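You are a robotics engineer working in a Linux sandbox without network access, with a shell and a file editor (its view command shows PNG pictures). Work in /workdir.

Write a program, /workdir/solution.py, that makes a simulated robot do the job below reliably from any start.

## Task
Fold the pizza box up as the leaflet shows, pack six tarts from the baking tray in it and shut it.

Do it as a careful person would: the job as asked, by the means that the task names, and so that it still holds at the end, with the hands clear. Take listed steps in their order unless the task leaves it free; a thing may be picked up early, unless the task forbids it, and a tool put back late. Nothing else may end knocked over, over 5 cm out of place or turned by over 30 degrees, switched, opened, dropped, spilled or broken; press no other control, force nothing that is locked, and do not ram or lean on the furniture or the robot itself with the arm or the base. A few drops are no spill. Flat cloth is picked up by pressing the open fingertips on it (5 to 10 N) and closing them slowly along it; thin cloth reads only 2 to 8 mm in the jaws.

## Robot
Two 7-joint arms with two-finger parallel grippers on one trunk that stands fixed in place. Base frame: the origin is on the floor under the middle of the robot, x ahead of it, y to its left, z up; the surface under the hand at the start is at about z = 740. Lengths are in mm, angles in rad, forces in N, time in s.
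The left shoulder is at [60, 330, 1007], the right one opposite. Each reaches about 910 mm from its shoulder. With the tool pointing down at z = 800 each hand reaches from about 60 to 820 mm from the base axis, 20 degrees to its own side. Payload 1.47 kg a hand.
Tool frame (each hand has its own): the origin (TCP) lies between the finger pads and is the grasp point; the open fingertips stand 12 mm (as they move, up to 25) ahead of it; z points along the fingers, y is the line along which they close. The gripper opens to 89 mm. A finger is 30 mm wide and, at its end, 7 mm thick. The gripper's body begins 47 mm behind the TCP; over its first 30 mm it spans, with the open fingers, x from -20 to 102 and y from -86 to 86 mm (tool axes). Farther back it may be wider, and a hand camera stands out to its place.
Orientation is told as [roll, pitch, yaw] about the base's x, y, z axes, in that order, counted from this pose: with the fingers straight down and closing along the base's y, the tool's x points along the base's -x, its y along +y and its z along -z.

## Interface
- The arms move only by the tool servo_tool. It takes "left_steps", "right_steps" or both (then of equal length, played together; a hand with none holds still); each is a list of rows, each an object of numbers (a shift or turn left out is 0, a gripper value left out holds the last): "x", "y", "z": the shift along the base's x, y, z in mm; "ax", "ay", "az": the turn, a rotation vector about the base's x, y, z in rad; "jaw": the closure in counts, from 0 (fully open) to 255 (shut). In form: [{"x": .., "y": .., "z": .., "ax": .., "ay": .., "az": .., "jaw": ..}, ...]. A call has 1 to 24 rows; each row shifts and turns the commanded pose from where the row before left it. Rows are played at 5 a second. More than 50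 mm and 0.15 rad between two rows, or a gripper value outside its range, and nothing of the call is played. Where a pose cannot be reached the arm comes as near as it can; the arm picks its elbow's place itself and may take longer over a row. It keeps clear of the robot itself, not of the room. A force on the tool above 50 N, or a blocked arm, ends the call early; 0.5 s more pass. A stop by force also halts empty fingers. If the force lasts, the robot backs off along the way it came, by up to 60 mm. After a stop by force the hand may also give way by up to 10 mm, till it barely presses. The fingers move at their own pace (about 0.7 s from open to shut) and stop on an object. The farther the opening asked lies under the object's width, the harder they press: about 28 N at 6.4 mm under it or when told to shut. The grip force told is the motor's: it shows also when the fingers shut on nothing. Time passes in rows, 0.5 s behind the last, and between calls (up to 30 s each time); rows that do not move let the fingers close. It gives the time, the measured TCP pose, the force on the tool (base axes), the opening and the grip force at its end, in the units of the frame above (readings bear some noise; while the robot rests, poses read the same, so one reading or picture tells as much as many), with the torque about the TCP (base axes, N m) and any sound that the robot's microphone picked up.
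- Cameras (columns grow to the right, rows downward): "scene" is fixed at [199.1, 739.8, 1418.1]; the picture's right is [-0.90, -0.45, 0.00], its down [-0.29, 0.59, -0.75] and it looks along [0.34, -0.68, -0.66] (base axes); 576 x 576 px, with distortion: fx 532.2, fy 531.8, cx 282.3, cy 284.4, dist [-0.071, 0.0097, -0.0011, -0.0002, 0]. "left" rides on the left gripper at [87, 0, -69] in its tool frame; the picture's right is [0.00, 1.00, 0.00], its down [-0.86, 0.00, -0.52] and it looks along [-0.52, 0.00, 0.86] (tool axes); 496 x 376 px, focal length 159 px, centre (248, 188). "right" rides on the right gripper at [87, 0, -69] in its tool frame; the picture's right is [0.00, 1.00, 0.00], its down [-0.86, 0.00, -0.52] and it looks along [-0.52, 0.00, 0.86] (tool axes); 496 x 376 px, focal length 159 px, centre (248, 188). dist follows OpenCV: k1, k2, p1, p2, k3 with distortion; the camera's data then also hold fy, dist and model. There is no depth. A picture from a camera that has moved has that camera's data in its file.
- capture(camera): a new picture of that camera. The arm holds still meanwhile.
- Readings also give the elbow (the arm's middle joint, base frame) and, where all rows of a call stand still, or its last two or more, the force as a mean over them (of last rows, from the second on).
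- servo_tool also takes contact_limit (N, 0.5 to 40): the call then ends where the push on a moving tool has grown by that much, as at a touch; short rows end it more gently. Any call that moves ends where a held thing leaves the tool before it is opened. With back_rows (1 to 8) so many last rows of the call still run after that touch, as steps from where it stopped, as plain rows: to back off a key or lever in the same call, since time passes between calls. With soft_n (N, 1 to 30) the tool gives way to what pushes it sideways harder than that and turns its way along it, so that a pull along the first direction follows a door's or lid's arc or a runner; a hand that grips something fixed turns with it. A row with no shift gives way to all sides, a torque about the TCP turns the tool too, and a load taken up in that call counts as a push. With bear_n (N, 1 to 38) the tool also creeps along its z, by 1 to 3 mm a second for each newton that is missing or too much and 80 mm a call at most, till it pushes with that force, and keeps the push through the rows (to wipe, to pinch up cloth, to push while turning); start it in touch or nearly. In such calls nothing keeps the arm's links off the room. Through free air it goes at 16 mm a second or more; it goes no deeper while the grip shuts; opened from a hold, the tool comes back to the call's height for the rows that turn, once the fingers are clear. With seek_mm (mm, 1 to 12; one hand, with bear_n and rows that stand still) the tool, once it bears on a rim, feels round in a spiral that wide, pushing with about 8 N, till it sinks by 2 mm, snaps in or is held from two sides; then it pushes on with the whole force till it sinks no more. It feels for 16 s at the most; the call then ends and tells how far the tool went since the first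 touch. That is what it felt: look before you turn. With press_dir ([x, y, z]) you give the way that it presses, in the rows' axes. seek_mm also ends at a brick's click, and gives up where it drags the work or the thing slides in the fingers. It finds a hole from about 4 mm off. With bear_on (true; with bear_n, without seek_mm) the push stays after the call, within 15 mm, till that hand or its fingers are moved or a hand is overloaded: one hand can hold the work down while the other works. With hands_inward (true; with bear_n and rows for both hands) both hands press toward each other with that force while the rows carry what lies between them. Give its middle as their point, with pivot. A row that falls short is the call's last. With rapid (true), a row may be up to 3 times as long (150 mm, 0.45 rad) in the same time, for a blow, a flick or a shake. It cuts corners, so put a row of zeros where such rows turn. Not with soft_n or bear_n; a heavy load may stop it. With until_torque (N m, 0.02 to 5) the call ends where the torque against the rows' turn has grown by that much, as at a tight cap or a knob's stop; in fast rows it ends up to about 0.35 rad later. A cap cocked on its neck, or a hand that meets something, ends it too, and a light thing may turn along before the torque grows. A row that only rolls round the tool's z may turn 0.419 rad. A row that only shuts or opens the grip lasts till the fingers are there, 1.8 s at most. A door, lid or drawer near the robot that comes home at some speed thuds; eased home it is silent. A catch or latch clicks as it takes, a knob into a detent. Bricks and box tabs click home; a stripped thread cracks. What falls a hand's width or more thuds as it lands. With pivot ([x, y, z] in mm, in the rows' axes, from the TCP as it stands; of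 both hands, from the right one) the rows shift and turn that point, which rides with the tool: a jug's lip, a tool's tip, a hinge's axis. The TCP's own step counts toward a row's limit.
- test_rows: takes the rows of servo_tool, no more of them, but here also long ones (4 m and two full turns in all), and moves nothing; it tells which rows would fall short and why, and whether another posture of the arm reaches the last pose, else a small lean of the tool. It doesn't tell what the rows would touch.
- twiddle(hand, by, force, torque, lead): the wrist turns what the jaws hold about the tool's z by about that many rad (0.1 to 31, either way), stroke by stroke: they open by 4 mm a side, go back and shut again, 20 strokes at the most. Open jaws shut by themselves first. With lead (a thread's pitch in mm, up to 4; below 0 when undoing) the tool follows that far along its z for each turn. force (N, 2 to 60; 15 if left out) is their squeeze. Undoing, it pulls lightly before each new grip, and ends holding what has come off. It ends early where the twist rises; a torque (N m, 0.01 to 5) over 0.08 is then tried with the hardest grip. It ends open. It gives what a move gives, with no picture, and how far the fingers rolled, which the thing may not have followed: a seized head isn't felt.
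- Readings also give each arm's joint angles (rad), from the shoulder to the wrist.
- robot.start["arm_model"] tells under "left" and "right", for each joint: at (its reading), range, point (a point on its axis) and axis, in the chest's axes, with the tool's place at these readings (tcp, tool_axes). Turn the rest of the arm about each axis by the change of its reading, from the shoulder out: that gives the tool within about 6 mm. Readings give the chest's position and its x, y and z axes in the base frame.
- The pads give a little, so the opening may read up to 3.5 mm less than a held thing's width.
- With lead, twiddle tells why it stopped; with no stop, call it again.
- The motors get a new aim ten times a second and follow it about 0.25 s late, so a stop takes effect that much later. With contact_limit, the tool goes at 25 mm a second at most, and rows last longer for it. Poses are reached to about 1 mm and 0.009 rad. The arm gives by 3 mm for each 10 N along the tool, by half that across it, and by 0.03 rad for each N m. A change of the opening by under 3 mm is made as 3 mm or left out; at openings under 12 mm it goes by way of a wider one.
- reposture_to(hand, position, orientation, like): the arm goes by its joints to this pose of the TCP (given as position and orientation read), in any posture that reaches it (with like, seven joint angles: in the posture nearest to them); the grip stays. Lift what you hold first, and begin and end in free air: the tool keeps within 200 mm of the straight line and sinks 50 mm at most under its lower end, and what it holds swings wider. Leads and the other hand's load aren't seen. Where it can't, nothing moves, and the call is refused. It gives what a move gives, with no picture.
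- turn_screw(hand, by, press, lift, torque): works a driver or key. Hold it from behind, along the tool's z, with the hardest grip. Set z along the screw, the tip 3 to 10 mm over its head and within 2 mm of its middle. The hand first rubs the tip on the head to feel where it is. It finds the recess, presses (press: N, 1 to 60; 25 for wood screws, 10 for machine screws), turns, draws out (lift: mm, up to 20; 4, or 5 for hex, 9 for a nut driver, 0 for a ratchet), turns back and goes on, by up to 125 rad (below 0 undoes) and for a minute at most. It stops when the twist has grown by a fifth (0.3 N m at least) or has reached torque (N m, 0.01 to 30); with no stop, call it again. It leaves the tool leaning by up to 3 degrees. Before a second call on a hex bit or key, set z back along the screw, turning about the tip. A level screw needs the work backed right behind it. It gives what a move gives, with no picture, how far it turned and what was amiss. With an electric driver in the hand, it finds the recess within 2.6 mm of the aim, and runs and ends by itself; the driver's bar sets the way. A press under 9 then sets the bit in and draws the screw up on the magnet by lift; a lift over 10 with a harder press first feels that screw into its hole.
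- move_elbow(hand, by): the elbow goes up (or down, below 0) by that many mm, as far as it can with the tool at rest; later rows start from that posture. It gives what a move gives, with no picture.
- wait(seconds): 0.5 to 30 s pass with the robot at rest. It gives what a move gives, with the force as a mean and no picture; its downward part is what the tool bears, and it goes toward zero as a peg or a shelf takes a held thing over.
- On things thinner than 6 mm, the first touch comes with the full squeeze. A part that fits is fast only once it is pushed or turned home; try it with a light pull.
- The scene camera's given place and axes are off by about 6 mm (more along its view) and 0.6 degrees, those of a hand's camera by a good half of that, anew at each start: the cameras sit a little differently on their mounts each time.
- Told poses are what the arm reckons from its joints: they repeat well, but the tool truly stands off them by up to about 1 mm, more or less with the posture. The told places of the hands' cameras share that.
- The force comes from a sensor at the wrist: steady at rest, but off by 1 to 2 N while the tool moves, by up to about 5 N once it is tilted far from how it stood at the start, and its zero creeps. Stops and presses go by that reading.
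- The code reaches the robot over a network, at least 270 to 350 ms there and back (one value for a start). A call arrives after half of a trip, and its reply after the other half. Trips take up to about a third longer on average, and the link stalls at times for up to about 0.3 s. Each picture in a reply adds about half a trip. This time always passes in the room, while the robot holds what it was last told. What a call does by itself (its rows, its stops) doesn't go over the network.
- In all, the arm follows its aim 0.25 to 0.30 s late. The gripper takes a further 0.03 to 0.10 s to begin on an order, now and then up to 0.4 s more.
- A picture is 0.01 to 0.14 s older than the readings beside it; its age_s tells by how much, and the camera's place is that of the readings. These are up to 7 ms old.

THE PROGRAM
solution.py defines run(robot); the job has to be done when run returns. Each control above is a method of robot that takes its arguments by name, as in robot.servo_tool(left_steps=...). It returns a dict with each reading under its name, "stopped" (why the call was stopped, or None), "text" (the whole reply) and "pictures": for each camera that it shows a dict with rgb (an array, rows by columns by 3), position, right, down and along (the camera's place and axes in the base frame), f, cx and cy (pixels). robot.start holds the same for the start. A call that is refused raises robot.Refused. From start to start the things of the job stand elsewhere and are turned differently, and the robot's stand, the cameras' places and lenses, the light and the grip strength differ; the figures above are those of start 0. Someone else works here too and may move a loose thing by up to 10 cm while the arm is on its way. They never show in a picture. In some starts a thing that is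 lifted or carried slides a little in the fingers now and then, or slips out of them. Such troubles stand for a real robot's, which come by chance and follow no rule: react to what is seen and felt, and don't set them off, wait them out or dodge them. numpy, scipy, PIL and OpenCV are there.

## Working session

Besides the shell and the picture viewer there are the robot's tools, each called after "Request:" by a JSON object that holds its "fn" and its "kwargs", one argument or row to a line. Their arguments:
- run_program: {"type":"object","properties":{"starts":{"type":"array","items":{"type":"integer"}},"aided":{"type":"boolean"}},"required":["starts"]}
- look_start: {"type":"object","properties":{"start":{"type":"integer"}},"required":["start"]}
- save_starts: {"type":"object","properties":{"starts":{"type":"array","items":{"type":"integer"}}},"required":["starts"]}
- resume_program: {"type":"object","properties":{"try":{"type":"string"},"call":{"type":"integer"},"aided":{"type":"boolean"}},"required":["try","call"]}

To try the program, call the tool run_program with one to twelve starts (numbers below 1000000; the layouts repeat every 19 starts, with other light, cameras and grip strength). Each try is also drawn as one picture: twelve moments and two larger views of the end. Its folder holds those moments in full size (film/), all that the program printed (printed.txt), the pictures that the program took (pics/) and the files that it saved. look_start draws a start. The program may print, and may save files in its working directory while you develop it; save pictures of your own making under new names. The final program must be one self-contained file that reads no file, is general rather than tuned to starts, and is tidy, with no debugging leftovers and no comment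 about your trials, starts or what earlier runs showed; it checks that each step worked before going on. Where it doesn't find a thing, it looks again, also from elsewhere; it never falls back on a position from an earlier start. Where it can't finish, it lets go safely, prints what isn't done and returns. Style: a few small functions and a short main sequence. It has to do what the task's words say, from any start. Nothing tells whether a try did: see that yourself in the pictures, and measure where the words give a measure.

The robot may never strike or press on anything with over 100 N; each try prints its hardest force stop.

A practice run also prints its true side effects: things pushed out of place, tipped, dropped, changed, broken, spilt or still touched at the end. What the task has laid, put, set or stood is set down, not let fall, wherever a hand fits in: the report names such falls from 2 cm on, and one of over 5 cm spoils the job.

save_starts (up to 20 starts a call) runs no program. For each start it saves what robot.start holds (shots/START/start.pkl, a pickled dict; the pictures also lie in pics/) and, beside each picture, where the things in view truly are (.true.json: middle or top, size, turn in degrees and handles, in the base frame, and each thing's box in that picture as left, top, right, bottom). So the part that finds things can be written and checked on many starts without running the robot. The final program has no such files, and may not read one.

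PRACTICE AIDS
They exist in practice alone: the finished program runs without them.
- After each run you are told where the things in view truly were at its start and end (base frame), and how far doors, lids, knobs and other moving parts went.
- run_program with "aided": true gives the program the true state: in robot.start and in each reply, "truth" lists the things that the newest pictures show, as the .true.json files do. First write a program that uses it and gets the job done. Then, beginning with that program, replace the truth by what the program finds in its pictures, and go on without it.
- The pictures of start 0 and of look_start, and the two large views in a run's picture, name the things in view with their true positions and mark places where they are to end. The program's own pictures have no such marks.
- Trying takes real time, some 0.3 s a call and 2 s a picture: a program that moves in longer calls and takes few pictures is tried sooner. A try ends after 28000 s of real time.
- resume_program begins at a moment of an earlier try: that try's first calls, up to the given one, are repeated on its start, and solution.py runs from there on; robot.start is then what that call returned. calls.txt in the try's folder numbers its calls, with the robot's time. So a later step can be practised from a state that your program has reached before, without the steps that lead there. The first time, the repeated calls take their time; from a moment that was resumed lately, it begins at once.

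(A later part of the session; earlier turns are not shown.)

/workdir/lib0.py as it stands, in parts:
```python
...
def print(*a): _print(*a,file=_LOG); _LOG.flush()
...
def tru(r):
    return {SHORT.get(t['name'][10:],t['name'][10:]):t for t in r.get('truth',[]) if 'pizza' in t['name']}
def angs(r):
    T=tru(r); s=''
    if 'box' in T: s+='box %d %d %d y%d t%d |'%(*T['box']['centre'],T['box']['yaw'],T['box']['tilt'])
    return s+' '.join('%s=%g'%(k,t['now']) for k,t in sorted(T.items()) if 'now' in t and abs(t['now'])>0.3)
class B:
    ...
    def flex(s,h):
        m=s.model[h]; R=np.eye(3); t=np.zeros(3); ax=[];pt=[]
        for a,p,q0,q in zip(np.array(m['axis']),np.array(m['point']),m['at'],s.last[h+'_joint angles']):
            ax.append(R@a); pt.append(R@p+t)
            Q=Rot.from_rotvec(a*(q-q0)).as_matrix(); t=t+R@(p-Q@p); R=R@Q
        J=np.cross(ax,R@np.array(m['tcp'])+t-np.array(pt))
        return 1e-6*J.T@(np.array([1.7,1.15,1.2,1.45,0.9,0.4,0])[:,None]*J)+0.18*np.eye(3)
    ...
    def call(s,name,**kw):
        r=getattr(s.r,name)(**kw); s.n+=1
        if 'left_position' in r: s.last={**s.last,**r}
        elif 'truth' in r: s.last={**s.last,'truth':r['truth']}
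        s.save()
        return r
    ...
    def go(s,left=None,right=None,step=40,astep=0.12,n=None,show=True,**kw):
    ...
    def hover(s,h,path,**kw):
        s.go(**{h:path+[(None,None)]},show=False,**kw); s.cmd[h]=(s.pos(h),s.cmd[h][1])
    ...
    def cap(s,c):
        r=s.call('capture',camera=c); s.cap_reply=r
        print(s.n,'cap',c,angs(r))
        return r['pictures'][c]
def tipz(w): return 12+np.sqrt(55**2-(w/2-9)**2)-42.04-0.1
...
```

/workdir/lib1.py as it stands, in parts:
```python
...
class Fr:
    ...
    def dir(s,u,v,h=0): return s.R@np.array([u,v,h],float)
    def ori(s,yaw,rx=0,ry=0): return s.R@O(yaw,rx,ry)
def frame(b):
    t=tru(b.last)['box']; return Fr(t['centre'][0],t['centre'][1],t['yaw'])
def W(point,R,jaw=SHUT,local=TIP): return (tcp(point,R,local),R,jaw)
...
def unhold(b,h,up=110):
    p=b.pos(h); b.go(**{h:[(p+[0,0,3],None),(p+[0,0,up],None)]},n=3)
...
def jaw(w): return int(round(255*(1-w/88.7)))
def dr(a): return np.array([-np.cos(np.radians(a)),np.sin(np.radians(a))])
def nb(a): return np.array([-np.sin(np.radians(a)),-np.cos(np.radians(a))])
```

```bash
cd /workdir; ./lg | cut -c1-200 | sed 's/LB=[0-9.]* //; s/RB=[0-9.]* //' | tail -90; ./mont - 2 1.5
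```

```text
/workdir/runs/036_start0
59 r [484.6   1.8 775.3] e [ 1.9 -6.1  0.8] F [-0.7 -8.8  1.7] w 0.0   box 464 203 741 y6 t0 |FW=12.2 LF=87.7 LS=84.3 RF=89.2 RS=82.3
60 r [484.4   4.7 784.4] e [ 2.7 -7.1  1.4] F [  0.1 -10.    2.5] w 0.0   box 464 203 741 y6 t0 |FW=15.6 IW=2.3 LF=87.7 LS=84.3 RF=89.2 RS=82.3 WT=2.4
   aim 16 3
61 r [483.9   8.7 794.2] e [ 3.4 -8.3  1.6] F [ 1.8 -9.7  2.9] w 0.0   box 464 203 741 y6 t0 |FW=20.5 IW=3.8 LF=87.7 LS=84.3 RF=89.2 RS=82.3 WT=4
   aim 20 8
62 r [482.8  18.3 809.3] e [ 3.6 -7.4  3.2] F [  2.3 -10.5   5.5] w 0.0   box 464 203 741 y6 t0 |FW=25.1 IW=10.1 LF=87.7 LS=84.3 RF=89.2 RS=82.3 WT=10.9
   aim 25 18
63 r [481.7  30.4 820.7] e [ 3.6 -5.5  4.2] F [ 2.4 -8.1  5.8] w 0.0   box 464 203 741 y6 t0 |FW=29.3 IW=14.6 LF=87.7 LS=84.3 RF=89.2 RS=82.3 WT=18.3
   aim 28 30
64 r [480.7  41.8 827.2] e [ 2.7 -3.   3.2] F [ 0.3 -5.5  5. ] w 0.0   box 464 203 741 y6 t0 |FW=31.8 IW=14.6 LF=87.7 LS=84.3 RF=89.2 RS=82.3 WT=29.2
   aim 30 42
65 r [479.1  56.8 832.6] e [ 1.7 -1.2  2.9] F [ 0.5 -3.6  3.4] w 0.0   box 464 203 741 y6 t0 |FW=36.1 IW=14.6 LF=87.7 LS=84.3 RF=89.2 RS=82.3 WT=40.4
   aim 33 56
66 r [477.5  71.  831.9] e [ 0.9 -0.7  1.5] F [ 0.9 -2.7  1. ] w 0.0   box 464 203 741 y6 t0 |FW=38.2 IW=13.4 LF=87.7 LS=84.3 RF=89.2 RS=82.3 WT=55.8
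   aim 36 70
67 r [476.2  84.8 829.6] e [ 1.  -0.1  2.2] F [ 1.5 -2.2  1.8] w 0.0   box 464 203 741 y6 t0 |FW=44.4 IW=11.9 LF=87.7 LS=84.3 RF=89.2 RS=82.3 WT=68.7
   aim 40 85
68 r [474.8  91.9 830.8] e [0.  0.3 1.2] F [-0.4 -2.   0.7] w 0.0   box 464 203 741 y6 t0 |FW=53 IW=9.5 LF=87.7 LS=84.3 RF=89.2 RS=82.3 WT=68.3
   aim 50 82
69 r [474.2 101.7 831.5] e [0.4 0.4 1.9] F [ 0.6 -2.   1. ] w 0.0   box 464 203 741 y6 t0 |FW=65.1 IW=8 LF=87.7 LS=84.3 RF=89.2 RS=82.3 WT=63.7
   aim 62 78
70 r [472.1 116.2 829.1] e [-0.3  0.8  0.9] F [-0.4 -1.6  2.2] w 0.0   box 464 203 741 y6 t0 |FW=77.7 IW=7.7 LF=87.7 LS=84.3 RF=89.2 RS=82.3 WT=63.2
   aim 75 76
71 r [471.4 126.7 825.4] e [0.1 0.5 1.4] F [-1.4 -1.5  3.3] w 0.0   box 464 203 741 y6 t0 |FW=87.4 IW=7.7 LF=92.8 LS=84.3 RF=95 RS=82.7 WT=62.5
   aim 84 77
72 r [471.3 133.5 820.7] e [ 0.7 -0.5  2.1] F [-0.7 -4.   3.8] w 0.0   box 464 203 741 y6 t0 |FW=91.2 IW=10.5 LF=100.5 LS=84.5 RF=99.6 RS=84.2 WT=65.2
   aim 90 80
73 r [471.2 134.1 818.1] e [ 1.  -1.1  4.2] F [-0.8 -4.4  6.6] w 0.0   box 464 203 741 y6 t0 |FW=91.2 IW=15.2 LF=100.5 LS=84.6 RF=99.5 RS=84.6 WT=65.8
   aim 90 86
74 cap left box 464 203 741 y6 t0 |FW=91.2 IW=15.2 LF=100.5 LS=84.6 RF=99.5 RS=84.6 WT=66.1
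75 r [473.8 109.7 815.4] e [0.7 1.9 4. ] F [0.8 0.  3.6] w 56.0   box 464 203 741 y6 t0 |FW=91 IW=10.8 LF=98.9 LS=84.9 RF=98.9 RS=84.9 WT=68
76 cap left box 464 203 741 y6 t0 |FW=91 IW=10.8 LF=98.9 LS=85 RF=98.9 RS=84.9 WT=68.1
77 r [473.6 112.6 808.1] e [1.2 1.9 4.6] F [0.9 0.7 4.7] w 56.3   box 464 203 741 y6 t0 |FW=90.8 IW=13.3 LF=98.2 LS=86.9 RF=98.3 RS=86.9 WT=76.6
   aim 95 
78 r [473.4 113.9 803.3] e [1.1 2.3 4.4] F [-0.3  1.   5.2] w 52.4   box 464 203 741 y6 t0 |FW=90.3 IW=13.3 LF=96.3 LS=89.1 RF=96.7 RS=89.2 WT=86
   aim 105 
79 r [472.7 117.2 799.2] e [0.7 2.2 3.8] F [0.  0.7 4.5] w 43.2   box 464 203 741 y6 t0 |FW=88.1 IW=13.1 LF=91.1 LS=90 RF=92.1 RS=90.6 WT=96.5
   aim 115 
80 r [472.9 117.4 798.5] e [0.8 1.7 6.8] F [-1.5 -1.5  8.6] w 36.7   box 464 203 741 y6 t0 |FW=88.6 IW=17.4 LF=91.3 LS=90.1 RF=91.9 RS=90.7 WT=97.9
   aim 125 
81 r [473.7 115.  795.6] e [ 1.4 -0.1  7.4] F [-3.7 -6.2 11.8] w 28.8   box 464 203 741 y6 t0 |FW=89.4 IW=28.6 LF=91.4 LS=90.2 RF=91.9 RS=90.7 WT=98.1
   aim 135 
82 r [474.3 114.9 792.4] e [1.7 1.5 7.1] F [-1.5 -3.1 10.1] w 28.1   box 464 203 741 y6 t0 |FW=90.1 IW=34.3 LF=91.4 LS=90.2 RF=91.9 RS=90.7 WT=98.3
   aim 145 
83 r [474.3 112.  786.6] e [1.3 0.4 3.5] F [-1.1 -1.7  7. ] w 22.3   box 464 203 741 y6 t0 |FW=90.4 IW=52.9 LF=90.7 LS=90.2 RF=91.3 RS=90.7 WT=97.7
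   aim 155 
84 r [474.3 110.5 786.3] e [0.9 0.6 4.7] F [-0.8 -1.9  6.1] w 19.6   box 464 203 741 y6 t0 |FW=89.9 IW=59.2 LF=89.6 LS=90.2 RF=89.8 RS=90.6 WT=97.2
   aim 165 
85 r [474.5 109.7 786.6] e [0.7 1.3 5.5] F [-0.5 -1.2  7.8] w 18.7   box 464 203 741 y6 t0 |FW=88.9 IW=61.4 LF=89.5 LS=90.2 RF=89.6 RS=90.4 WT=96.5
   aim 172 34.0, -95.0, 1174.1]
right joints allow a turn about the tool's z of: [2.967, -4.189]
chest position: [-0.7, -0.2, 1006.9]
chest axes: [[1.0, 0.0, 0.0007], [0.0, 1.0, 0.0003], [-0.0007, -0.0003, 1.0]]
86 r [474.6 109.6 786.6] e [0.6 1.7 5.9] F [-1.4 -1.6  7. ] w 18.7   box 464 203 741 y6 t0 |FW=88.8 IW=61.7 LF=89.5 LS=90.2 RF=89.5 RS=90.3 WT=96.5
   aim 180 34.0, -95.0, 1174.1]
right joints allow a turn about the tool's z of: [2.967, -4.189]
chest position: [-0.6, -0.2, 1006.9]
chest axes: [[1.0, 0.0, 0.0007], [0.0, 1.0, 0.0003], [-0.0007, -0.0003, 1.0]]
87 cap left box 464 203 741 y6 t0 |FW=88.7 IW=61.7 LF=89.5 LS=90.2 RF=89.5 RS=90.3 WT=96.5
88 r [474.1 109.4 784.1] e [-0.2  4.4  3.3] F [-0.1  3.3  2.6] w 22.9   box 464 203 741 y6 t0 |FW=88.5 IW=61 LF=89.5 LS=89.7 RF=89.5 RS=89.7 WT=95.4
89 r [474.1 105.1 845.5] e [-0.2  0.1  0.7] F [-0.2  0.1 -0.6] w 22.3   box 464 203 741 y6 t0 |FW=51.8 IW=34.4 LF=87.7 LS=87.1 RF=88.5 RS=85.2 WT=56.6
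90 cap left box 464 203 741 y6 t0 |FW=51.8 IW=34.4 LF=87.7 LS=87.1 RF=88.5 RS=85.2 WT=56.6
```

```bash
cd /workdir; cat > exp/e16.py <<'E'
def run(robot):
    b=B(robot,(36,74)); F=frame(b); h='right'; n=F.dir(0,1); c=F(0,-101.5,0); C=b.flex(h); R=F.ori(180); g0=b.cmd['left'][0]; Cl=b.flex('left')
    def Q(x,z,f=0,fz=0): return (c+n*x+UP*(z+tipz(0))+C@(n*f+UP*fz),R,255)
    def A(ph,s,N=8):
        a=90+ph; P=np.array([7,45.5])+s*dr(a)+1.35*nb(a)
        T=P+nb(a)*max(0,-np.array([-6,5])@nb(a))
        return Q(T[0]+7,T[1],*(-N*nb(a)))
    for ph,s,N in ((95,26,8),(105,28,8),(115,30,8),(125,33,8),(135,36,8),(145,39,7),(155,40,7)):
        b.go(right=[A(ph,s,N)],n=2); print('   aim',ph)
    b.cap('left')
    for x,z,f,fz in ((20,9,-9,3),(17,10,-12,5),(14,11,-15,6),(11,11,-17,7),(8,11,-18,7),(6,11,-18,3),(6,8,-14,-2)):
        b.go(right=[Q(x+13,z,f,fz)],left=[(g0-Cl@n*f*0.4,None)],n=2); print([l for l in b.last['text'].split('\n') if 'sound' in l or 'click' in l])
    b.cap('left')
    b.go(right=[Q(30,10)],left=[(g0,None)],n=3); b.go(right=[Q(30,80)],n=4)
    b.cap('left')
E
cat lib0.py lib1.py exp/e16.py > solution.py
```

```text
(no output)
```

Request:
{"fn": "resume_program", "kwargs": {
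  "try": "036_start0",
  "call": 74,
  "aided": true
}}

```text
start 0: the program crashed; ended at 209 s after 16 calls; force stops 1, the hardest at 50 N; side effects: pizza box is still touched; pizza box inner is still touched; picture: runs/037_start0/film.png
truly, at the start (base frame, mm): pizza box middle [590.0, 131.0, 741.0], turned 0.0 degrees; tart middle [659.0, -205.0, 754.0], turned 14.0 degrees; pizza box inside top [590.0, 132.0, 743.0], turned 0.0 degrees; tart middle [661.0, -122.0, 754.0], turned -43.0 degrees; tart middle [493.0, -118.0, 754.0], turned 89.0 degrees; tart middle [577.0, -120.0, 754.0], turned -157.0 degrees; tart middle [491.0, -201.0, 754.0], turned 146.0 degrees; tart middle [575.0, -203.0, 754.0], turned -100.0 degrees; pizza box left side middle [471.0, 130.0, 741.0], turned to 0.0 degrees (shut 90.0, open 0.0); baking tray middle [576.0, -162.0, 744.0], turned 89.0 degrees; pizza box left front ear middle [472.0, 3.0, 741.0], turned to -0.0 degrees (shut 90.0, open 0.0); pizza box left back ear middle [471.0, 254.0, 741.0], turned to 0.0 degrees (shut 90.0, open 0.0); rinse arm middle [655.0, -360.0, 762.0], turned 0.0 degrees; wash nozzle middle [545.0, -515.0, 764.0], turned -90.0 degrees; wash arm middle [655.0, -435.0, 764.0], turned 0.0 degrees; pizza box front wall middle [591.0, 6.0, 741.0], turned to -0.0 degrees (shut 90.0, open 0.0)
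truly, at the end (base frame, mm): pizza box middle [465.0, 195.0, 741.0], turned 6.0 degrees; pizza box inside top [465.0, 197.0, 743.0], turned 6.0 degrees; tart middle [661.0, -122.0, 754.0], turned -43.0 degrees; pizza box inner wall middle [473.0, 112.0, 768.0], turned to 53.8 degrees (shut 90.0, open 0.0); pizza box wall top middle [475.0, 96.0, 786.0], turned to 92.8 degrees (shut 90.0, open 0.0); pizza box front wall middle [475.0, 93.0, 764.0], turned to 88.1 degrees (shut 90.0, open 0.0); pizza box right front ear middle [542.0, 104.0, 764.0], turned to 89.5 degrees (shut 90.0, open 0.0); pizza box left back ear middle [385.0, 287.0, 764.0], turned to 88.1 degrees (shut 90.0, open 0.0); pizza box back wall middle [453.0, 319.0, 741.0], turned to 0.0 degrees (shut 90.0, open 0.0); pizza box right back ear middle [526.0, 301.0, 764.0], turned to 87.7 degrees (shut 90.0, open 0.0); pizza box left side middle [369.0, 186.0, 764.0], turned to 89.9 degrees (shut 90.0, open 0.0); pizza box right side middle [561.0, 205.0, 764.0], turned to 89.7 degrees (shut 90.0, open 0.0); pizza box lid middle [441.0, 437.0, 742.0], turned to -0.0 degrees (shut 90.0, open 0.0); pizza box left lid wing middle [332.0, 430.0, 742.0], turned to 1.2 degrees (shut 90.0, open 0.0); pizza box right lid wing middle [550.0, 451.0, 742.0], turned to 0.7 degrees (shut 90.0, open 0.0); baking tray middle [576.0, -162.0, 744.0], turned 89.0 degrees
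truly, parts that move: pizza box left side turns from 90 (shut) to 0 (open) degrees: 0 at the start, 0 to 90 on the way, 89.9 at the end; pizza box left front ear turns from 90 (shut) to 0 (open) degrees: -0 at the start, -0 to 100.5 on the way, 89.5 at the end; pizza box left back ear turns from 90 (shut) to 0 (open) degrees: 0 at the start, 0 to 88.2 on the way, 88.1 at the end; pizza box front wall turns from 90 (shut) to 0 (open) degrees: -0 at the start, -0 to 91.2 on the way, 88.1 at the end; pizza box inner wall turns from 90 (shut) to 0 (open) degrees: 0.2 at the start, 0.2 to 62.3 on the way, 53.8 at the end; pizza box wall top turns from 90 (shut) to 0 (open) degrees: -0.1 at the start, -0.1 to 97.7 on the way, 92.8 at the end; pizza box back wall turns from 90 (shut) to 0 (open) degrees: 0.1 at the start, 0 to 0.3 on the way, 0 at the end; pizza box right side turns from 90 (shut) to 0 (open) degrees: 82.3 at the start, 82.3 to 90 on the way, 89.7 at the end
Traceback (most recent call last):
  File "solution.py", line 177, in run
    b.go(right=[Q(x+13,z,f,fz)],left=[(g0-Cl@n*f*0.4,None)],n=2); print([l for l in b.last['text'].split('\n') if 'sound' in l or 'click' in l])
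    ~~~~^^^^^^^^^^^^^^^^^^^^^^^^^^^^^^^^^^^^^^^^^^^^^^^^^^^^^^^^
  File "solution.py", line 81, in go
    if r['stopped'] and STRICT and 'contact_limit' not in kw: print(r['stopped']); s.cap('scene'); s.cap('left'); s.cap('right'); raise RuntimeError('stopped')
                                                                                                                                  ^^^^^^^^^^^^^^^^^^^^^^^^^^^^^
RuntimeError: stopped
```

```bash
cd /workdir; ./lg | cut -c1-200 | sed 's/LB=[0-9.]* //; s/RB=[0-9.]* //' | tail -90; ./mont - 2 1.5
```

```text
/workdir/runs/037_start0
75 r [472.2 139.  812. ] e [ 3.  -0.4  9.3] F [-0.4 -5.4 11.6] w 0.0   box 464 203 741 y6 t0 |FW=91.1 IW=29.6 LF=100 LS=85.4 RF=98.9 RS=85.3 WT=64.9
   aim 95
76 r [472.6 140.6 806. ] e [2.8 1.  8.4] F [ 0.5 -2.4  9.7] w 0.0   box 464 203 741 y6 t0 |FW=90.9 IW=45.4 LF=98.5 LS=86.2 RF=97.6 RS=85.8 WT=61.1
   aim 105
77 r [471.2 141.5 796. ] e [0.7 2.6 3.8] F [0.2 0.5 4.5] w 0.0   box 464 203 741 y6 t0 |FW=90.7 IW=43.8 LF=94.1 LS=87.9 RF=94.1 RS=87.9 WT=77.9
   aim 115
78 r [471.5 140.3 789.8] e [0.2 2.3 3.7] F [-0.1  0.5  4. ] w 0.0   box 464 203 741 y6 t0 |FW=90.7 IW=43.5 LF=93.4 LS=88.9 RF=93.4 RS=88.9 WT=87
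   aim 125
79 r [472.  138.9 784.6] e [-0.1  2.6  4.3] F [-0.8  1.2  5.1] w 0.0   box 464 203 741 y6 t0 |FW=88 IW=42.5 LF=89.5 LS=89.9 RF=89.9 RS=89.9 WT=96.2
   aim 135
80 r [472.5 138.3 780.4] e [-0.2  3.5  4.9] F [-0.8  2.6  5.6] w 0.0   box 464 203 741 y6 t0 |FW=88.2 IW=47.8 LF=89.6 LS=90 RF=89.8 RS=90 WT=97.3
   aim 145
81 r [473.  135.5 776.8] e [-0.6  5.   4.9] F [-0.4  3.3  5.1] w 0.0   box 464 203 741 y6 t0 |FW=88.5 IW=56.5 LF=89.5 LS=90 RF=89.5 RS=90 WT=97.7
   aim 155
82 cap left box 464 203 741 y6 t0 |FW=88.5 IW=56.7 LF=89.5 LS=90 RF=89.5 RS=90 WT=97.7
83 l [457.8 230.4 770.1] e [ 6.7 -0.9 14.5] F [-1.2 -2.6 33.3] w 8.8   box 464 203 741 y6 t0 |FW=88.6 IW=60.5 LF=89.5 LS=90 RF=89.5 RS=90 WT=97.5
83 r [473.3 133.8 775.9] e [-3.1  6.5  2.4] F [-2.2  6.1  2. ] w 0.0   box 464 203 741 y6 t0 |FW=88.6 IW=60.5 LF=89.5 LS=90 RF=89.5 RS=90 WT=97.5
[]
84 l [457.8 230.4 770.1] e [ 6.6 -1.7 14.6] F [-0.3 -4.3 33. ] w 8.8   box 464 203 741 y6 t0 |FW=88.6 IW=61.2 LF=89.5 LS=90 RF=89.5 RS=90 WT=97
84 r [473.4 133.1 776.5] e [-5.3 11.1  1.1] F [-1.3 12.5 -1.7] w 0.0   box 464 203 741 y6 t0 |FW=88.6 IW=61.2 LF=89.5 LS=90 RF=89.5 RS=90 WT=97
[]
85 l [457.9 230.  770.1] e [ 6.6 -3.  14.7] F [ 1.1 -6.2 32.2] w 8.8   box 464 202 741 y6 t0 |FW=88.6 IW=61.8 LF=89.5 LS=90 RF=89.5 RS=90 WT=96.6
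85 r [473.4 131.8 777.9] e [-7.3 15.3  1.4] F [-2.1 17.9 -2.4] w 0.0   box 464 202 741 y6 t0 |FW=88.6 IW=61.8 LF=89.5 LS=90 RF=89.5 RS=90 WT=96.6
[]
86 l [458.1 228.5 770.2] e [ 6.8 -5.  14.8] F [ 1.5 -9.2 31.4] w 8.5   box 464 201 741 y6 t0 |FW=88.6 IW=62.3 LF=89.5 LS=90 RF=89.5 RS=90 WT=96.2
86 r [473.6 129.6 778.9] e [-8.7 17.7  2. ] F [-3.5 20.6 -1.7] w 0.0   box 464 201 741 y6 t0 |FW=88.6 IW=62.3 LF=89.5 LS=90 RF=89.5 RS=90 WT=96.2
[]
87 l [458.7 228.4 770.7] e [0. 0. 0.] F [-0.1  0.6  0.9] w 8.5 stopped in row 2 (left hand): the force on the tool passed its limit at 50 N (the readings are from after the stop); the commanded pose i
87 r [474.3 129.3 781.5] e [0. 0. 0.] F [-0.2  1.1  2.5] w 0.0 stopped in row 2 (left hand): the force on the tool passed its limit at 50 N (the readings are from after the stop); the commanded pose i
stopped in row 2 (left hand): the force on the tool passed its limit at 50 N (the readings are from after the stop); the commanded pose is now the measured one
88 cap scene box 465 195 741 y6 t0 |FW=88 IW=53.8 LF=89.5 LS=89.9 LW=1.2 RF=89.5 RS=89.7 WT=92.7
89 cap left box 465 195 741 y6 t0 |FW=88 IW=53.8 LF=89.5 LS=89.9 LW=1.2 RF=89.5 RS=89.7 WT=92.7
90 cap right box 465 195 741 y6 t0 |FW=88 IW=53.8 LS=89.9 LW=1.2 RF=89.5 RS=89.7 RW=0.7 WT=92.8
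Traceback (most recent call last):
  File "solution.py", line 177, in run
    b.go(right=[Q(x+13,z,f,fz)],left=[(g0-Cl@n*f*0.4,None)],n=2); print([l for l in b.last['text'].split('\n') if 'sound' in l or 'click' in l])
    ~~~~^^^^^^^^^^^^^^^^^^^^^^^^^^^^^^^^^^^^^^^^^^^^^^^^^^^^^^^^
  File "solution.py", line 81, in go
    if r['stopped'] and STRICT and 'contact_limit' not in kw: print(r['stopped']); s.cap('scene'); s.cap('left'); s.cap('right'); raise RuntimeError('stopped')
                                                                                                                                  ^^^^^^^^^^^^^^^^^^^^^^^^^^^^^
RuntimeError: stopped
```

```bash
cd /workdir; cat > exp/e17.py <<'E'
def run(robot):
    b=B(robot,(36,76)); F=frame(b); h='right'; n=F.dir(0,1); c=F(0,-101.5,0); C=b.flex(h); R=F.ori(180)
    def Q(x,z,w,fz=0): return (c+n*(x-w/2)+UP*(z+tipz(w))+C@UP*fz,R,jaw(w))
    for ph,s,w in ((95,30,55),(105,32,54),(115,34,48),(125,36,42),(135,38,38),(145,40,33),(153,42,29)):
        P=np.array([6.5,45.5])+s*dr(90+ph)+1.35*nb(90+ph)
        b.go(right=[Q(*P,w,-6)],n=2); print('   aim',ph)
    b.go(right=[Q(27,4,29,-2)],n=2)
    b.cap('left')
    for w in (23,17,11,0):
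        b.go(right=[Q(w/2+max(w,9.7)/2-1.35,4,w)],n=3); print(b.last['right_gripper_force'],[l for l in b.last['text'].split('\n') if 'sound' in l or 'click' in l])
    b.cap('left')
    b.go(right=[Q(18,6,29)],n=3); b.go(right=[Q(18,80,29)],n=4)
    b.cap('left')
E
cat lib0.py lib1.py exp/e17.py > solution.py
```

```text
(no output)
```

Request:
{"fn": "resume_program", "kwargs": {
  "try": "036_start0",
  "call": 76,
  "aided": true
}}

```text
start 0: the program ran to its end; ended at 221 s after 19 calls; force stops 0; side effects: pizza box is still touched; picture: runs/038_start0/film.png
truly, at the start (base frame, mm): pizza box middle [590.0, 131.0, 741.0], turned 0.0 degrees; tart middle [659.0, -205.0, 754.0], turned 14.0 degrees; pizza box inside top [590.0, 132.0, 743.0], turned 0.0 degrees; tart middle [661.0, -122.0, 754.0], turned -43.0 degrees; tart middle [493.0, -118.0, 754.0], turned 89.0 degrees; tart middle [577.0, -120.0, 754.0], turned -157.0 degrees; tart middle [491.0, -201.0, 754.0], turned 146.0 degrees; tart middle [575.0, -203.0, 754.0], turned -100.0 degrees; pizza box left side middle [471.0, 130.0, 741.0], turned to 0.0 degrees (shut 90.0, open 0.0); baking tray middle [576.0, -162.0, 744.0], turned 89.0 degrees; pizza box left front ear middle [472.0, 3.0, 741.0], turned to -0.0 degrees (shut 90.0, open 0.0); pizza box left back ear middle [471.0, 254.0, 741.0], turned to 0.0 degrees (shut 90.0, open 0.0); rinse arm middle [655.0, -360.0, 762.0], turned 0.0 degrees; wash nozzle middle [545.0, -515.0, 764.0], turned -90.0 degrees; wash arm middle [655.0, -435.0, 764.0], turned 0.0 degrees; pizza box front wall middle [591.0, 6.0, 741.0], turned to -0.0 degrees (shut 90.0, open 0.0)
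truly, at the end (base frame, mm): pizza box middle [464.0, 203.0, 741.0], turned 6.0 degrees; tart middle [659.0, -205.0, 754.0], turned 14.0 degrees; pizza box inside top [464.0, 204.0, 743.0], turned 6.0 degrees; tart middle [661.0, -122.0, 754.0], turned -43.0 degrees; tart middle [493.0, -118.0, 754.0], turned 89.0 degrees; tart middle [577.0, -120.0, 754.0], turned -157.0 degrees; tart middle [491.0, -201.0, 754.0], turned 146.0 degrees; pizza box wall top middle [473.0, 105.0, 787.0], turned to 78.2 degrees (shut 90.0, open 0.0); pizza box inner wall middle [473.0, 108.0, 766.0], turned to 100.7 degrees (shut 90.0, open 0.0); pizza box front wall middle [474.0, 101.0, 764.0], turned to 89.5 degrees (shut 90.0, open 0.0); pizza box left side middle [367.0, 193.0, 764.0], turned to 88.6 degrees (shut 90.0, open 0.0); pizza box left back ear middle [383.0, 294.0, 764.0], turned to 88.2 degrees (shut 90.0, open 0.0); pizza box back wall middle [452.0, 326.0, 741.0], turned to 0.2 degrees (shut 90.0, open 0.0); pizza box right back ear middle [525.0, 308.0, 764.0], turned to 87.8 degrees (shut 90.0, open 0.0); pizza box right side middle [560.0, 212.0, 764.0], turned to 88.6 degrees (shut 90.0, open 0.0); pizza box lid middle [440.0, 445.0, 742.0], turned to -0.2 degrees (shut 90.0, open 0.0)
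truly, parts that move: pizza box left side turns from 90 (shut) to 0 (open) degrees: 0 at the start, 0 to 90.4 on the way, 88.6 at the end; pizza box left front ear turns from 90 (shut) to 0 (open) degrees: -0 at the start, -0 to 89.6 on the way, 89.6 at the end; pizza box left back ear turns from 90 (shut) to 0 (open) degrees: 0 at the start, 0 to 88.2 on the way, 88.2 at the end; pizza box front wall turns from 90 (shut) to 0 (open) degrees: -0 at the start, -0 to 91.2 on the way, 89.5 at the end; pizza box inner wall turns from 90 (shut) to 0 (open) degrees: 15.2 at the start, 10.8 to 109 on the way, 100.7 at the end; pizza box wall top turns from 90 (shut) to 0 (open) degrees: 66.1 at the start, 66.1 to 98.2 on the way, 78.2 at the end; pizza box right front ear turns from 90 (shut) to 0 (open) degrees: 99.5 at the start, 89.5 to 99.5 on the way, 89.6 at the end; pizza box back wall turns from 90 (shut) to 0 (open) degrees: 0.2 at the start, 0.1 to 0.2 on the way, 0.2 at the end
```

```bash
cd /workdir; ./lg | cut -c1-200 | sed 's/LB=[0-9.]* //; s/RB=[0-9.]* //' | tail -90; ./mont - 2 1.5
```

```text
/workdir/runs/038_start0
77 r [473.7 112.1 805.7] e [1.3 2.4 4. ] F [0.3 0.4 4.9] w 56.3   box 464 203 741 y6 t0 |FW=90.8 IW=13.2 LS=88 LW=1.2 RF=97.9 RS=88 RW=0.7 WT=80.5
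   aim 95
78 r [473.2 114.1 800.6] e [1.  2.6 4.4] F [-0.2  1.   4.9] w 54.4   box 464 203 741 y6 t0 |FW=90.8 IW=13.2 LS=89.8 LW=1.2 RF=96.7 RS=89.9 RW=0.7 WT=88.8
   aim 105
79 r [472.9 117.6 795.5] e [1.  3.  4.6] F [0.4 1.6 5.3] w 50.0   box 464 203 741 y6 t0 |FW=89.5 IW=13.4 LS=90.4 LW=1.2 RF=92.7 RS=90.7 RW=0.7 WT=97.5
   aim 115
80 r [472.4 120.3 791.4] e [0.7 3.8 6.1] F [1.2 2.5 6.4] w 43.6   box 464 203 741 y6 t0 |FW=89.5 IW=21.8 LS=90.4 LW=1.2 RF=92.1 RS=90.7 RW=0.7 WT=98.1
   aim 125
81 r [472.7 118.4 785.8] e [0.9 2.4 6.5] F [-0.1 -0.5  8.4] w 39.6   box 464 203 741 y6 t0 |FW=89.8 IW=37.3 LS=90.4 LW=1.2 RF=91.4 RS=90.7 RW=0.7 WT=98.2
   aim 135
82 (slip stop row 2 )
83 (slip stop row 1 )
84 r [471.7 116.1 775.5] e [-0.2  1.4  1.8] F [-1.   1.6  3.6] w 32.0   box 464 203 741 y6 t0 |FW=89.6 IW=48.6 LS=90.4 LW=1.2 RF=89.6 RS=90.6 RW=0.7 WT=97.6
   aim 145
85 r [472.7 114.  771.7] e [0.6 1.  2.6] F [-0.9  1.7  4.1] w 27.5   box 464 203 741 y6 t0 |FW=89.6 IW=56.9 LS=90.4 LW=1.2 RF=89.6 RS=90.6 RW=0.7 WT=97.9
   aim 153
86 r [472.8 114.1 767.9] e [-0.1  0.   0.7] F [-0.4  1.9  2.5] w 27.5   box 464 203 741 y6 t0 |FW=89.5 IW=57.8 LS=90.4 LW=1.2 RF=89.6 RS=90.6 RW=0.7 WT=97.5
87 cap left box 464 203 741 y6 t0 |FW=89.5 IW=58 LS=90.4 LW=1.2 RF=89.6 RS=90.6 RW=0.7 WT=97.5
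88 r [472.9 112.7 767.8] e [-0.6  0.5 -1. ] F [ 0.   2.5 -0.2] w 25.9   box 464 203 741 y6 t0 |FW=88.7 IW=61.5 LS=90.4 LW=1.2 RF=89.5 RS=90.5 RW=0.7 WT=96.7
8.3 []
89 r [473.1 110.8 768.2] e [-0.8  1.6 -0.7] F [-0.4  3.6 -0.2] w 21.6   box 464 203 741 y6 t0 |FW=88.5 IW=80 LS=89 LW=1.2 RF=89.5 RS=88.9 RW=0.7 WT=84.3
14.9 []
90 r [473.6 107.5 768.3] e [-0.6  1.3 -0.4] F [ 0.   4.  -0.9] w 14.4   box 464 203 741 y6 t0 |FW=89.2 IW=101.7 LS=88.7 LW=1.2 RF=89.5 RS=88.5 RW=0.7 WT=71.5
12.8 []
91 r [473.9 104.9 768.1] e [-0.3 -0.6 -0. ] F [-3.1 -0.3  1.2] w 9.2   box 464 203 741 y6 t0 |FW=89.9 IW=109 LS=88.7 LW=1.2 RF=89.6 RS=88.3 RW=0.7 WT=71.2
28.0 []
92 cap left box 464 203 741 y6 t0 |FW=89.9 IW=108.9 LF=89.6 LS=88.7 LW=1.2 RF=89.6 RS=88.3 WT=71.3
93 r [474.2 105.5 770. ] e [-0.  -0.  -0.6] F [-0.3 -0.1 -0.1] w 29.2   box 464 203 741 y6 t0 |FW=89.5 IW=101.6 LF=89.6 LS=88.6 LW=1.2 RF=89.6 RS=88.5 WT=77.3
94 r [474.6 104.9 844.3] e [ 0.4 -0.6 -0.3] F [ 0.  -0.1 -0.4] w 29.2   box 464 203 741 y6 t0 |FW=89.5 IW=100.8 LF=89.6 LS=88.6 LW=1.2 RF=89.6 RS=88.6 WT=78.1
95 cap left box 464 203 741 y6 t0 |FW=89.5 IW=100.8 LS=88.6 LW=1.2 RF=89.6 RS=88.6 RW=0.7 WT=78.1
```

```bash
cd /workdir; tail -5 runs/038_start0/calls.txt | cut -c1-300; cat > exp/e18.py <<'E'
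def run(robot):
    b=B(robot,(38,95)); F=frame(b); h='right'; n=F.dir(0,1); c=F(0,-101.5,0); C=b.flex(h); R=F.ori(180)
    def Q(x,z,fz=0): return (c+n*x+UP*(z+tipz(0))+C@UP*fz,R,255)
    b.hover(h,[Q(6,70),Q(6,52)])
    for f in (5,10,15,20,25,30):
        r=b.go(right=[Q(6,47.6,-f)],n=2); print({k:v for k,v in r.items() if 'sound' in k or 'heard' in k})
    print(r['text']); print(r.keys())
    r=b.call('wait',seconds=10); print(angs(r))
    b.go(right=[Q(6,70)],n=3)
    r=b.call('wait',seconds=10); print(angs(r))
    b.cap('left')
E
cat lib0.py lib1.py exp/e18.py > solution.py
```

```text
91 216.4 s servo_tool
92 216.7 s capture
93 219.1 s servo_tool
94 220.9 s servo_tool
95 221.2 s capture
```

Request:
{"fn": "resume_program", "kwargs": {
  "try": "038_start0",
  "call": 95,
  "aided": true
}}

```text
start 0: the program ran to its end; ended at 254 s after 11 calls; force stops 0; side effects: pizza box is still touched; picture: runs/039_start0/film.png
truly, at the start (base frame, mm): pizza box middle [590.0, 131.0, 741.0], turned 0.0 degrees; tart middle [659.0, -205.0, 754.0], turned 14.0 degrees; pizza box inside top [590.0, 132.0, 743.0], turned 0.0 degrees; tart middle [661.0, -122.0, 754.0], turned -43.0 degrees; tart middle [493.0, -118.0, 754.0], turned 89.0 degrees; tart middle [577.0, -120.0, 754.0], turned -157.0 degrees; tart middle [491.0, -201.0, 754.0], turned 146.0 degrees; tart middle [575.0, -203.0, 754.0], turned -100.0 degrees; pizza box left side middle [471.0, 130.0, 741.0], turned to 0.0 degrees (shut 90.0, open 0.0); baking tray middle [576.0, -162.0, 744.0], turned 89.0 degrees; pizza box left front ear middle [472.0, 3.0, 741.0], turned to -0.0 degrees (shut 90.0, open 0.0); pizza box left back ear middle [471.0, 254.0, 741.0],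 turned to 0.0 degrees (shut 90.0, open 0.0); rinse arm middle [655.0, -360.0, 762.0], turned 0.0 degrees; wash nozzle middle [545.0, -515.0, 764.0], turned -90.0 degrees; wash arm middle [655.0, -435.0, 764.0], turned 0.0 degrees; pizza box front wall middle [591.0, 6.0, 741.0], turned to -0.0 degrees (shut 90.0, open 0.0)
truly, at the end (base frame, mm): pizza box middle [464.0, 202.0, 741.0], turned 6.0 degrees; tart middle [659.0, -205.0, 754.0], turned 14.0 degrees; pizza box inside top [464.0, 204.0, 743.0], turned 6.0 degrees; tart middle [661.0, -122.0, 754.0], turned -43.0 degrees; tart middle [493.0, -118.0, 754.0], turned 89.0 degrees; tart middle [577.0, -120.0, 754.0], turned -157.0 degrees; tart middle [491.0, -201.0, 754.0], turned 146.0 degrees; pizza box wall top middle [473.0, 104.0, 786.0], turned to 91.1 degrees (shut 90.0, open 0.0); pizza box inner wall middle [473.0, 108.0, 764.0], turned to 88.0 degrees (shut 90.0, open 0.0); pizza box front wall middle [474.0, 101.0, 764.0], turned to 89.4 degrees (shut 90.0, open 0.0); pizza box left side middle [368.0, 193.0, 764.0], turned to 89.3 degrees (shut 90.0, open 0.0); pizza box left back ear middle [383.0, 294.0, 764.0], turned to 88.2 degrees (shut 90.0, open 0.0); pizza box back wall middle [452.0, 326.0, 741.0], turned to 0.2 degrees (shut 90.0, open 0.0); pizza box right back ear middle [525.0, 308.0, 764.0], turned to 87.8 degrees (shut 90.0, open 0.0); pizza box right side middle [560.0, 212.0, 764.0], turned to 89.3 degrees (shut 90.0, open 0.0); pizza box lid middle [440.0, 444.0, 742.0], turned to -0.2 degrees (shut 90.0, open 0.0)
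truly, parts that move: pizza box left side turns from 90 (shut) to 0 (open) degrees: 0 at the start, 0 to 90.4 on the way, 89.3 at the end; pizza box left front ear turns from 90 (shut) to 0 (open) degrees: -0 at the start, -0 to -0 on the way, -0 at the end; pizza box left back ear turns from 90 (shut) to 0 (open) degrees: 0 at the start, 0 to 88.2 on the way, 88.2 at the end; pizza box front wall turns from 90 (shut) to 0 (open) degrees: -0 at the start, -0 to 91.2 on the way, 89.4 at the end; pizza box inner wall turns from 90 (shut) to 0 (open) degrees: 15.2 at the start, 10.8 to 109 on the way, 88 at the end; pizza box wall top turns from 90 (shut) to 0 (open) degrees: 66.1 at the start, 66.1 to 98.2 on the way, 91.1 at the end; pizza box right front ear turns from 90 (shut) to 0 (open) degrees: 99.5 at the start, 89.5 to 99.5 on the way, 89.6 at the end; pizza box back wall turns from 90 (shut) to 0 (open) degrees: 0.2 at the start, 0.1 to 0.2 on the way, 0.2 at the end
```

```bash
cd /workdir; ./lg | cut -c1-400 | sed 's/LB=[0-9.]* //; s/RB=[0-9.]* //' | tail -90; ./mont - 2 1.5
```

```text
/workdir/runs/039_start0
97 r [473.6 107.7 812.7] e [0.6 0.7 4.5] F [-0.4 -0.1  5.4] w 0.0   box 464 203 741 y6 t0 |FW=89.5 IW=98.3 LS=88.7 LW=1.2 RF=89.6 RS=88.7 RW=0.7 WT=80.6
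{'heard': 'click, click'}
98 r [473.6 107.7 812.6] e [1.6 1.7 7.9] F [-0.8 -0.2 10.7] w 0.0   box 464 203 741 y6 t0 |FW=89.4 IW=98.3 LS=88.7 LW=1.2 RF=89.6 RS=88.7 RW=0.6 WT=80.6
{}
99 r [473.5 107.6 812.6] e [ 2.5  2.5 11.4] F [ 0.8  0.7 14.5] w 0.0   box 464 203 741 y6 t0 |FW=89.4 IW=98.2 LS=88.7 LW=1.2 RF=89.6 RS=88.7 RW=0.6 WT=80.7
{}
100 r [473.5 107.5 812.3] e [ 3.5  3.4 14.6] F [-0.3  1.  20.1] w 0.0   box 464 203 741 y6 t0 |FW=89.4 IW=96.2 LS=88.8 LW=1.2 RF=89.6 RS=88.8 RW=0.6 WT=82.9
{}
101 r [473.3 107.8 811.6] e [ 4.3  4.7 17.4] F [-0.5  0.6 24.4] w 0.0   box 464 203 741 y6 t0 |FW=89.5 IW=92 LS=89 LW=1.2 RF=89.6 RS=89 RW=0.6 WT=87.1
{}
102 r [473.3 107.8 811.3] e [ 5.3  5.7 20.6] F [ 1.1  2.2 27.5] w 0.0   box 464 203 741 y6 t0 |FW=89.5 IW=88.9 LS=89.2 LW=1.2 RF=89.6 RS=89.2 RW=0.6 WT=90.2
{}
t: 230.2
left_position: [457.6, 230.8, 770.2]
left_orientation: [-0.026, 0.797, 1.658]
left_wrist_force: [-1.0, 1.8, 33.5]
left_wrist_torque: [-0.14, 0.12, -0.02]
left_width: 8.8
left_gripper_force: 1.1
left_joint angles: [0.213, 0.312, -0.297, 2.429, 1.297, 0.935, -2.639]
left_elbow: [198.1, 316.1, 1270.0]
right_position: [473.3, 107.8, 811.3]
right_orientation: [-0.019, 0.014, -3.033]
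right_wrist_force: [1.1, 2.2, 27.5]
right_wrist_torque: [0.05, 0.21, -0.04]
right_width: 0.0
right_gripper_force: 22.4
right_joint angles: [1.436, 0.784, -0.794, 1.635, 0.658, 0.983, 0.312]
right_elbow: [128.2, -104.0, 1188.9]
right joints allow a turn about the tool's z of: [2.967, -4.363]
chest position: [-0.9, -0.3, 1007.0]
chest axes: [[1.0, 0.0, 0.0009], [0.0, 1.0, 0.0003], [-0.0009, -0.0003, 1.0]]
dict_keys(['stopped', 'text', 't', 'left_position', 'left_orientation', 'left_wrist_force', 'left_wrist_torque', 'left_width', 'left_gripper_force', 'left_joint angles', 'left_elbow', 'right_position', 'right_orientation', 'right_wrist_force', 'right_wrist_torque', 'right_width', 'right_gripper_force', 'right_joint angles', 'right_elbow', "right joints allow a turn about the tool's z of", 'chest p
box 464 202 741 y6 t0 |FW=89.4 IW=88 LS=89.3 LW=1.1 RF=89.6 RS=89.3 RW=0.6 WT=91.1
104 r [473.5 107.6 834.2] e [-0.5 -0.4  0.1] F [-0.2  0.1 -0.3] w 0.0   box 464 202 741 y6 t0 |FW=89.3 IW=88 LS=89.3 LW=1.1 RF=89.6 RS=89.3 RW=0.6 WT=91.1
box 464 202 741 y6 t0 |FW=89.4 IW=88 LS=89.3 LW=1.1 RF=89.6 RS=89.3 RW=0.6 WT=91.1
106 cap left box 464 202 741 y6 t0 |FW=89.4 IW=88 LS=89.3 LW=1.1 RF=89.6 RS=89.3 RW=0.6 WT=91.1
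```

```bash
cd /workdir; cat > exp/e19.py <<'E'
def run(robot):
    b=B(robot,(39,106)); F=frame(b); print(F.o,F.yaw)
    b.go(right=[W(F(0,-200,130),F.ori(200))])
    unhold(b,'left',150)
    for u,v in ((-40,250),(0,300),(0,170)):
        b.go(left=[W(F(u,v,75),F.ori(180,0,0))]); b.cap('left')
    b.go(left=[W(F(-20,250,160),F.ori(180,0,-25))]); b.cap('left')
    print(tru(b.last))
E
cat lib0.py lib1.py exp/e19.py > solution.py
```

```text
(no output)
```

Request:
{"fn": "resume_program", "kwargs": {
  "try": "039_start0",
  "call": 106,
  "aided": true
}}

```text
start 0: the program ran to its end; ended at 268 s after 10 calls; force stops 0; side effects: none; picture: runs/040_start0/film.png
truly, at the start (base frame, mm): pizza box middle [590.0, 131.0, 741.0], turned 0.0 degrees; tart middle [659.0, -205.0, 754.0], turned 14.0 degrees; pizza box inside top [590.0, 132.0, 743.0], turned 0.0 degrees; tart middle [661.0, -122.0, 754.0], turned -43.0 degrees; tart middle [493.0, -118.0, 754.0], turned 89.0 degrees; tart middle [577.0, -120.0, 754.0], turned -157.0 degrees; tart middle [491.0, -201.0, 754.0], turned 146.0 degrees; tart middle [575.0, -203.0, 754.0], turned -100.0 degrees; pizza box left side middle [471.0, 130.0, 741.0], turned to 0.0 degrees (shut 90.0, open 0.0); baking tray middle [576.0, -162.0, 744.0], turned 89.0 degrees; pizza box left front ear middle [472.0, 3.0, 741.0], turned to -0.0 degrees (shut 90.0, open 0.0); pizza box left back ear middle [471.0, 254.0, 741.0], turned to 0.0 degrees (shut 90.0, open 0.0); rinse arm middle [655.0, -360.0, 762.0], turned 0.0 degrees; wash nozzle middle [545.0, -515.0, 764.0], turned -90.0 degrees; wash arm middle [655.0, -435.0, 764.0], turned 0.0 degrees; pizza box front wall middle [591.0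, 6.0, 741.0], turned to -0.0 degrees (shut 90.0, open 0.0)
truly, at the end (base frame, mm): pizza box middle [464.0, 202.0, 741.0], turned 6.0 degrees; tart middle [659.0, -205.0, 754.0], turned 14.0 degrees; pizza box inside top [464.0, 204.0, 743.0], turned 6.0 degrees; tart middle [661.0, -122.0, 754.0], turned -43.0 degrees; tart middle [493.0, -118.0, 754.0], turned 89.0 degrees; tart middle [577.0, -120.0, 754.0], turned -157.0 degrees; tart middle [491.0, -201.0, 754.0], turned 146.0 degrees; tart middle [575.0, -203.0, 754.0], turned -100.0 degrees; pizza box wall top middle [473.0, 104.0, 786.0], turned to 91.1 degrees (shut 90.0, open 0.0); pizza box front wall middle [474.0, 101.0, 764.0], turned to 89.4 degrees (shut 90.0, open 0.0); pizza box inner wall middle [473.0, 108.0, 764.0], turned to 88.0 degrees (shut 90.0, open 0.0); pizza box right front ear middle [541.0, 111.0, 764.0], turned to 89.6 degrees (shut 90.0, open 0.0); pizza box left front ear middle [406.0, 98.0, 764.0], turned to 89.6 degrees (shut 90.0, open 0.0); pizza box lid middle [440.0, 444.0, 742.0], turned to -0.2 degrees (shut 90.0, open 0.0); pizza box left lid wing middle [331.0, 437.0, 742.0], turned to 1.1 degrees (shut 90.0, open 0.0); pizza box lid flap middle [429.0, 558.0, 742.0], turned to 0.7 degrees (shut 90.0, open 0.0)
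truly, parts that move: pizza box left side turns from 90 (shut) to 0 (open) degrees: 0 at the start, 0 to 89.3 on the way, 89.3 at the end; pizza box left front ear turns from 90 (shut) to 0 (open) degrees: -0 at the start, -0 to 89.6 on the way, 89.6 at the end; pizza box left back ear turns from 90 (shut) to 0 (open) degrees: 0 at the start, 0 to 88.2 on the way, 88.2 at the end; pizza box front wall turns from 90 (shut) to 0 (open) degrees: -0 at the start, -0 to 89.5 on the way, 89.4 at the end; pizza box wall top turns from 90 (shut) to 0 (open) degrees: 78.1 at the start, 78.1 to 91.1 on the way, 91.1 at the end; pizza box inner wall turns from 90 (shut) to 0 (open) degrees: 100.8 at the start, 88 to 100.8 on the way, 88 at the end; pizza box back wall turns from 90 (shut) to 0 (open) degrees: 0.2 at the start, 0.1 to 0.2 on the way, 0.1 at the end; pizza box right back ear turns from 90 (shut) to 0 (open) degrees: 87.8 at the start, 87.8 to 87.8 on the way, 87.8 at the end
```

```bash
cd /workdir; ./lg | cut -c1-3000 | tail -12; ./mont - 2 1.5
```

```text
[464. 202. 740.] 6.0
107 r [484.7   2.7 894.7] e [-0.2 -0.4  0. ] F [ 0.1 -0.1 -0.1] w 10.1   box 464 202 741 y6 t0 |FW=89.4 IW=88 LB=88.2 LS=89.3 RB=87.8 RS=89.3 WT=91.1
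108 l [458.1 230.4 918.6] e [ 0.4  0.  -1.4] F [-0.3  0.1  0.5] w 8.5   box 464 202 741 y6 t0 |FW=89.4 IW=88 LB=88.2 LS=89.3 RB=87.8 RS=89.3 WT=91.1
109 l [398.4 446.7 838.2] e [ 0.3  0.3 -1.5] F [ 0.   0.2 -0.1] w 8.5   box 464 202 741 y6 t0 |FL=0.7 FW=89.4 IW=88 LB=88.2 LW=1.1 RW=0.6 WT=91.1
110 cap left box 464 202 741 y6 t0 |FL=0.7 FW=89.4 IW=88 LB=88.2 LW=1.1 RW=0.6 WT=91.1
111 l [433.3 500.4 838.3] e [ 0.7  0.  -1.4] F [0.1 0.2 0.1] w 8.5   box 464 202 741 y6 t0 |FL=0.7 FW=89.4 IW=88 LB=88.2 LW=1.1 RW=0.6 WT=91.1
112 cap left box 464 202 741 y6 t0 |FL=0.7 FW=89.4 IW=88 LB=88.2 LW=1.1 RW=0.6 WT=91.1
113 l [446.2 370.7 838.3] e [-0.  -0.4 -1.4] F [-0.2  0.   0.3] w 8.5   box 464 202 741 y6 t0 |FW=89.4 IW=88 LB=88.2 LW=1.1 RB=87.8 RW=0.6 WT=91.1
114 cap left box 464 202 741 y6 t0 |FW=89.4 IW=88 LB=88.2 LW=1.1 RB=87.8 RW=0.6 WT=91.1
115 l [407.9 447.7 921.1] e [ 0.3  0.2 -1.3] F [ 0.1 -0.1 -0.1] w 8.5   box 464 202 741 y6 t0 |FL=0.7 FW=89.4 IW=88 LB=88.2 LW=1.1 RW=0.6 WT=91.1
116 cap left box 464 202 741 y6 t0 |FL=0.7 FW=89.4 IW=88 LB=88.2 LF=89.6 LW=1.1 RF=89.6 WT=91.1
{'box': {'name': 'pizza box', 'centre': [464.0, 202.0, 741.0], 'size': [193.0, 203.0, 3.0], 'yaw': 6.0, 'tilt': 0, 'foot_top_z': [740.0, 743.0]}, 'inside': {'name': 'pizza box inside', 'top': [464.0, 204.0, 743.0], 'size': [166.0, 166.0], 'yaw': 6.0}, 'WT': {'name': 'pizza box wall top', 'centre': [473.0, 104.0, 786.0], 'moves': 'turns', 'axis': [-1.0, -0.1, 0.0], 'pivot': [474.0, 101.0, 786.0], 'now': 91.1, 'shut_open': [90.0, 0.0]}, 'FW': {'name': 'pizza box front wall', 'centre': [474.0, 101.0, 764.0], 'moves': 'turns', 'axis': [-1.0, -0.1, 0.0], 'pivot': [474.0, 101.0, 741.0], 'now': 89.4, 'shut_open': [90.0, 0.0]}, 'IW': {'name': 'pizza box inner wall', 'centre': [473.0, 108.0, 764.0], 'handles': [[473.0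, 108.0, 750.0]], 'moves': 'turns', 'axis': [-1.0, -0.1, 0.0], 'pivot': [473.0, 107.0, 786.0], 'now': 88.0, 'shut_open': [90.0, 0.0]}, 'RF': {'name': 'pizza box right front ear', 'centre': [541.0, 111.0, 764.0], 'handles': [[519.0, 109.0, 760.0]], 'moves': 'turns', 'axis': [-0.01, 0.0, -1.0], 'pivot': [570.0, 114.0, 765.0], 'now': 89.6, 'shut_open': [90.0, 0.0]}, 'LF': {'name': 'pizza box left front ear', 'centre': [406.0, 98.0, 764.0], 'handles': [[428.0, 100.0, 755.0]], 'moves': 'turns', 'axis': [-0.01, 0.0, 1.0], 'pivot': [377.0, 95.0, 765.0], 'now': 89.6, 'shut_open': [90.0, 0.0]}, 'LID': {'name': 'pizza box lid', 'centre': [440.0, 444.0, 742.0], 'moves': 'turns', 'axis': [1.0, 0.1, 0.0], 'pivot': [449.0, 348.0, 742.0], 'now': -0.2, 'shut_open': [90.0, 0.0]}, 'LW': {'name': 'pizza box left lid wing', 'centre': [331.0, 437.0, 742.0], 'handles': [[318.0, 446.0, 742.0]], 'moves': 'turns', 'axis': [-0.1, 1.0, 0.0], 'pivot': [348.0, 435.0, 742.0], 'now': 1.1, 'shut_open': [90.0, 0.0]}, 'FL': {'name': 'pizza box lid flap', 'centre': [429.0, 558.0, 742.0], 'handles': [[428.0, 569.0, 742.0]], 'moves': 'turns', 'axis': [1.0, 0.1, 0.0], 'pivot': [431.0, 540.0, 741.0], 'now': 0.7, 'shut_open': [90.0, 0.0]}, 'LB': {'name': 'pizza box left back ear', 'centre': [383.0, 294.0, 764.0], 'handles': [[402.0, 296.0, 755.0]], 'moves': 'turns', 'axis': [0.01, 0.0, -1.0], 'pivot': [358.0, 291.0, 765.0], 'now': 88.2, 'shut_open': [90.0, 0.0]}}
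```

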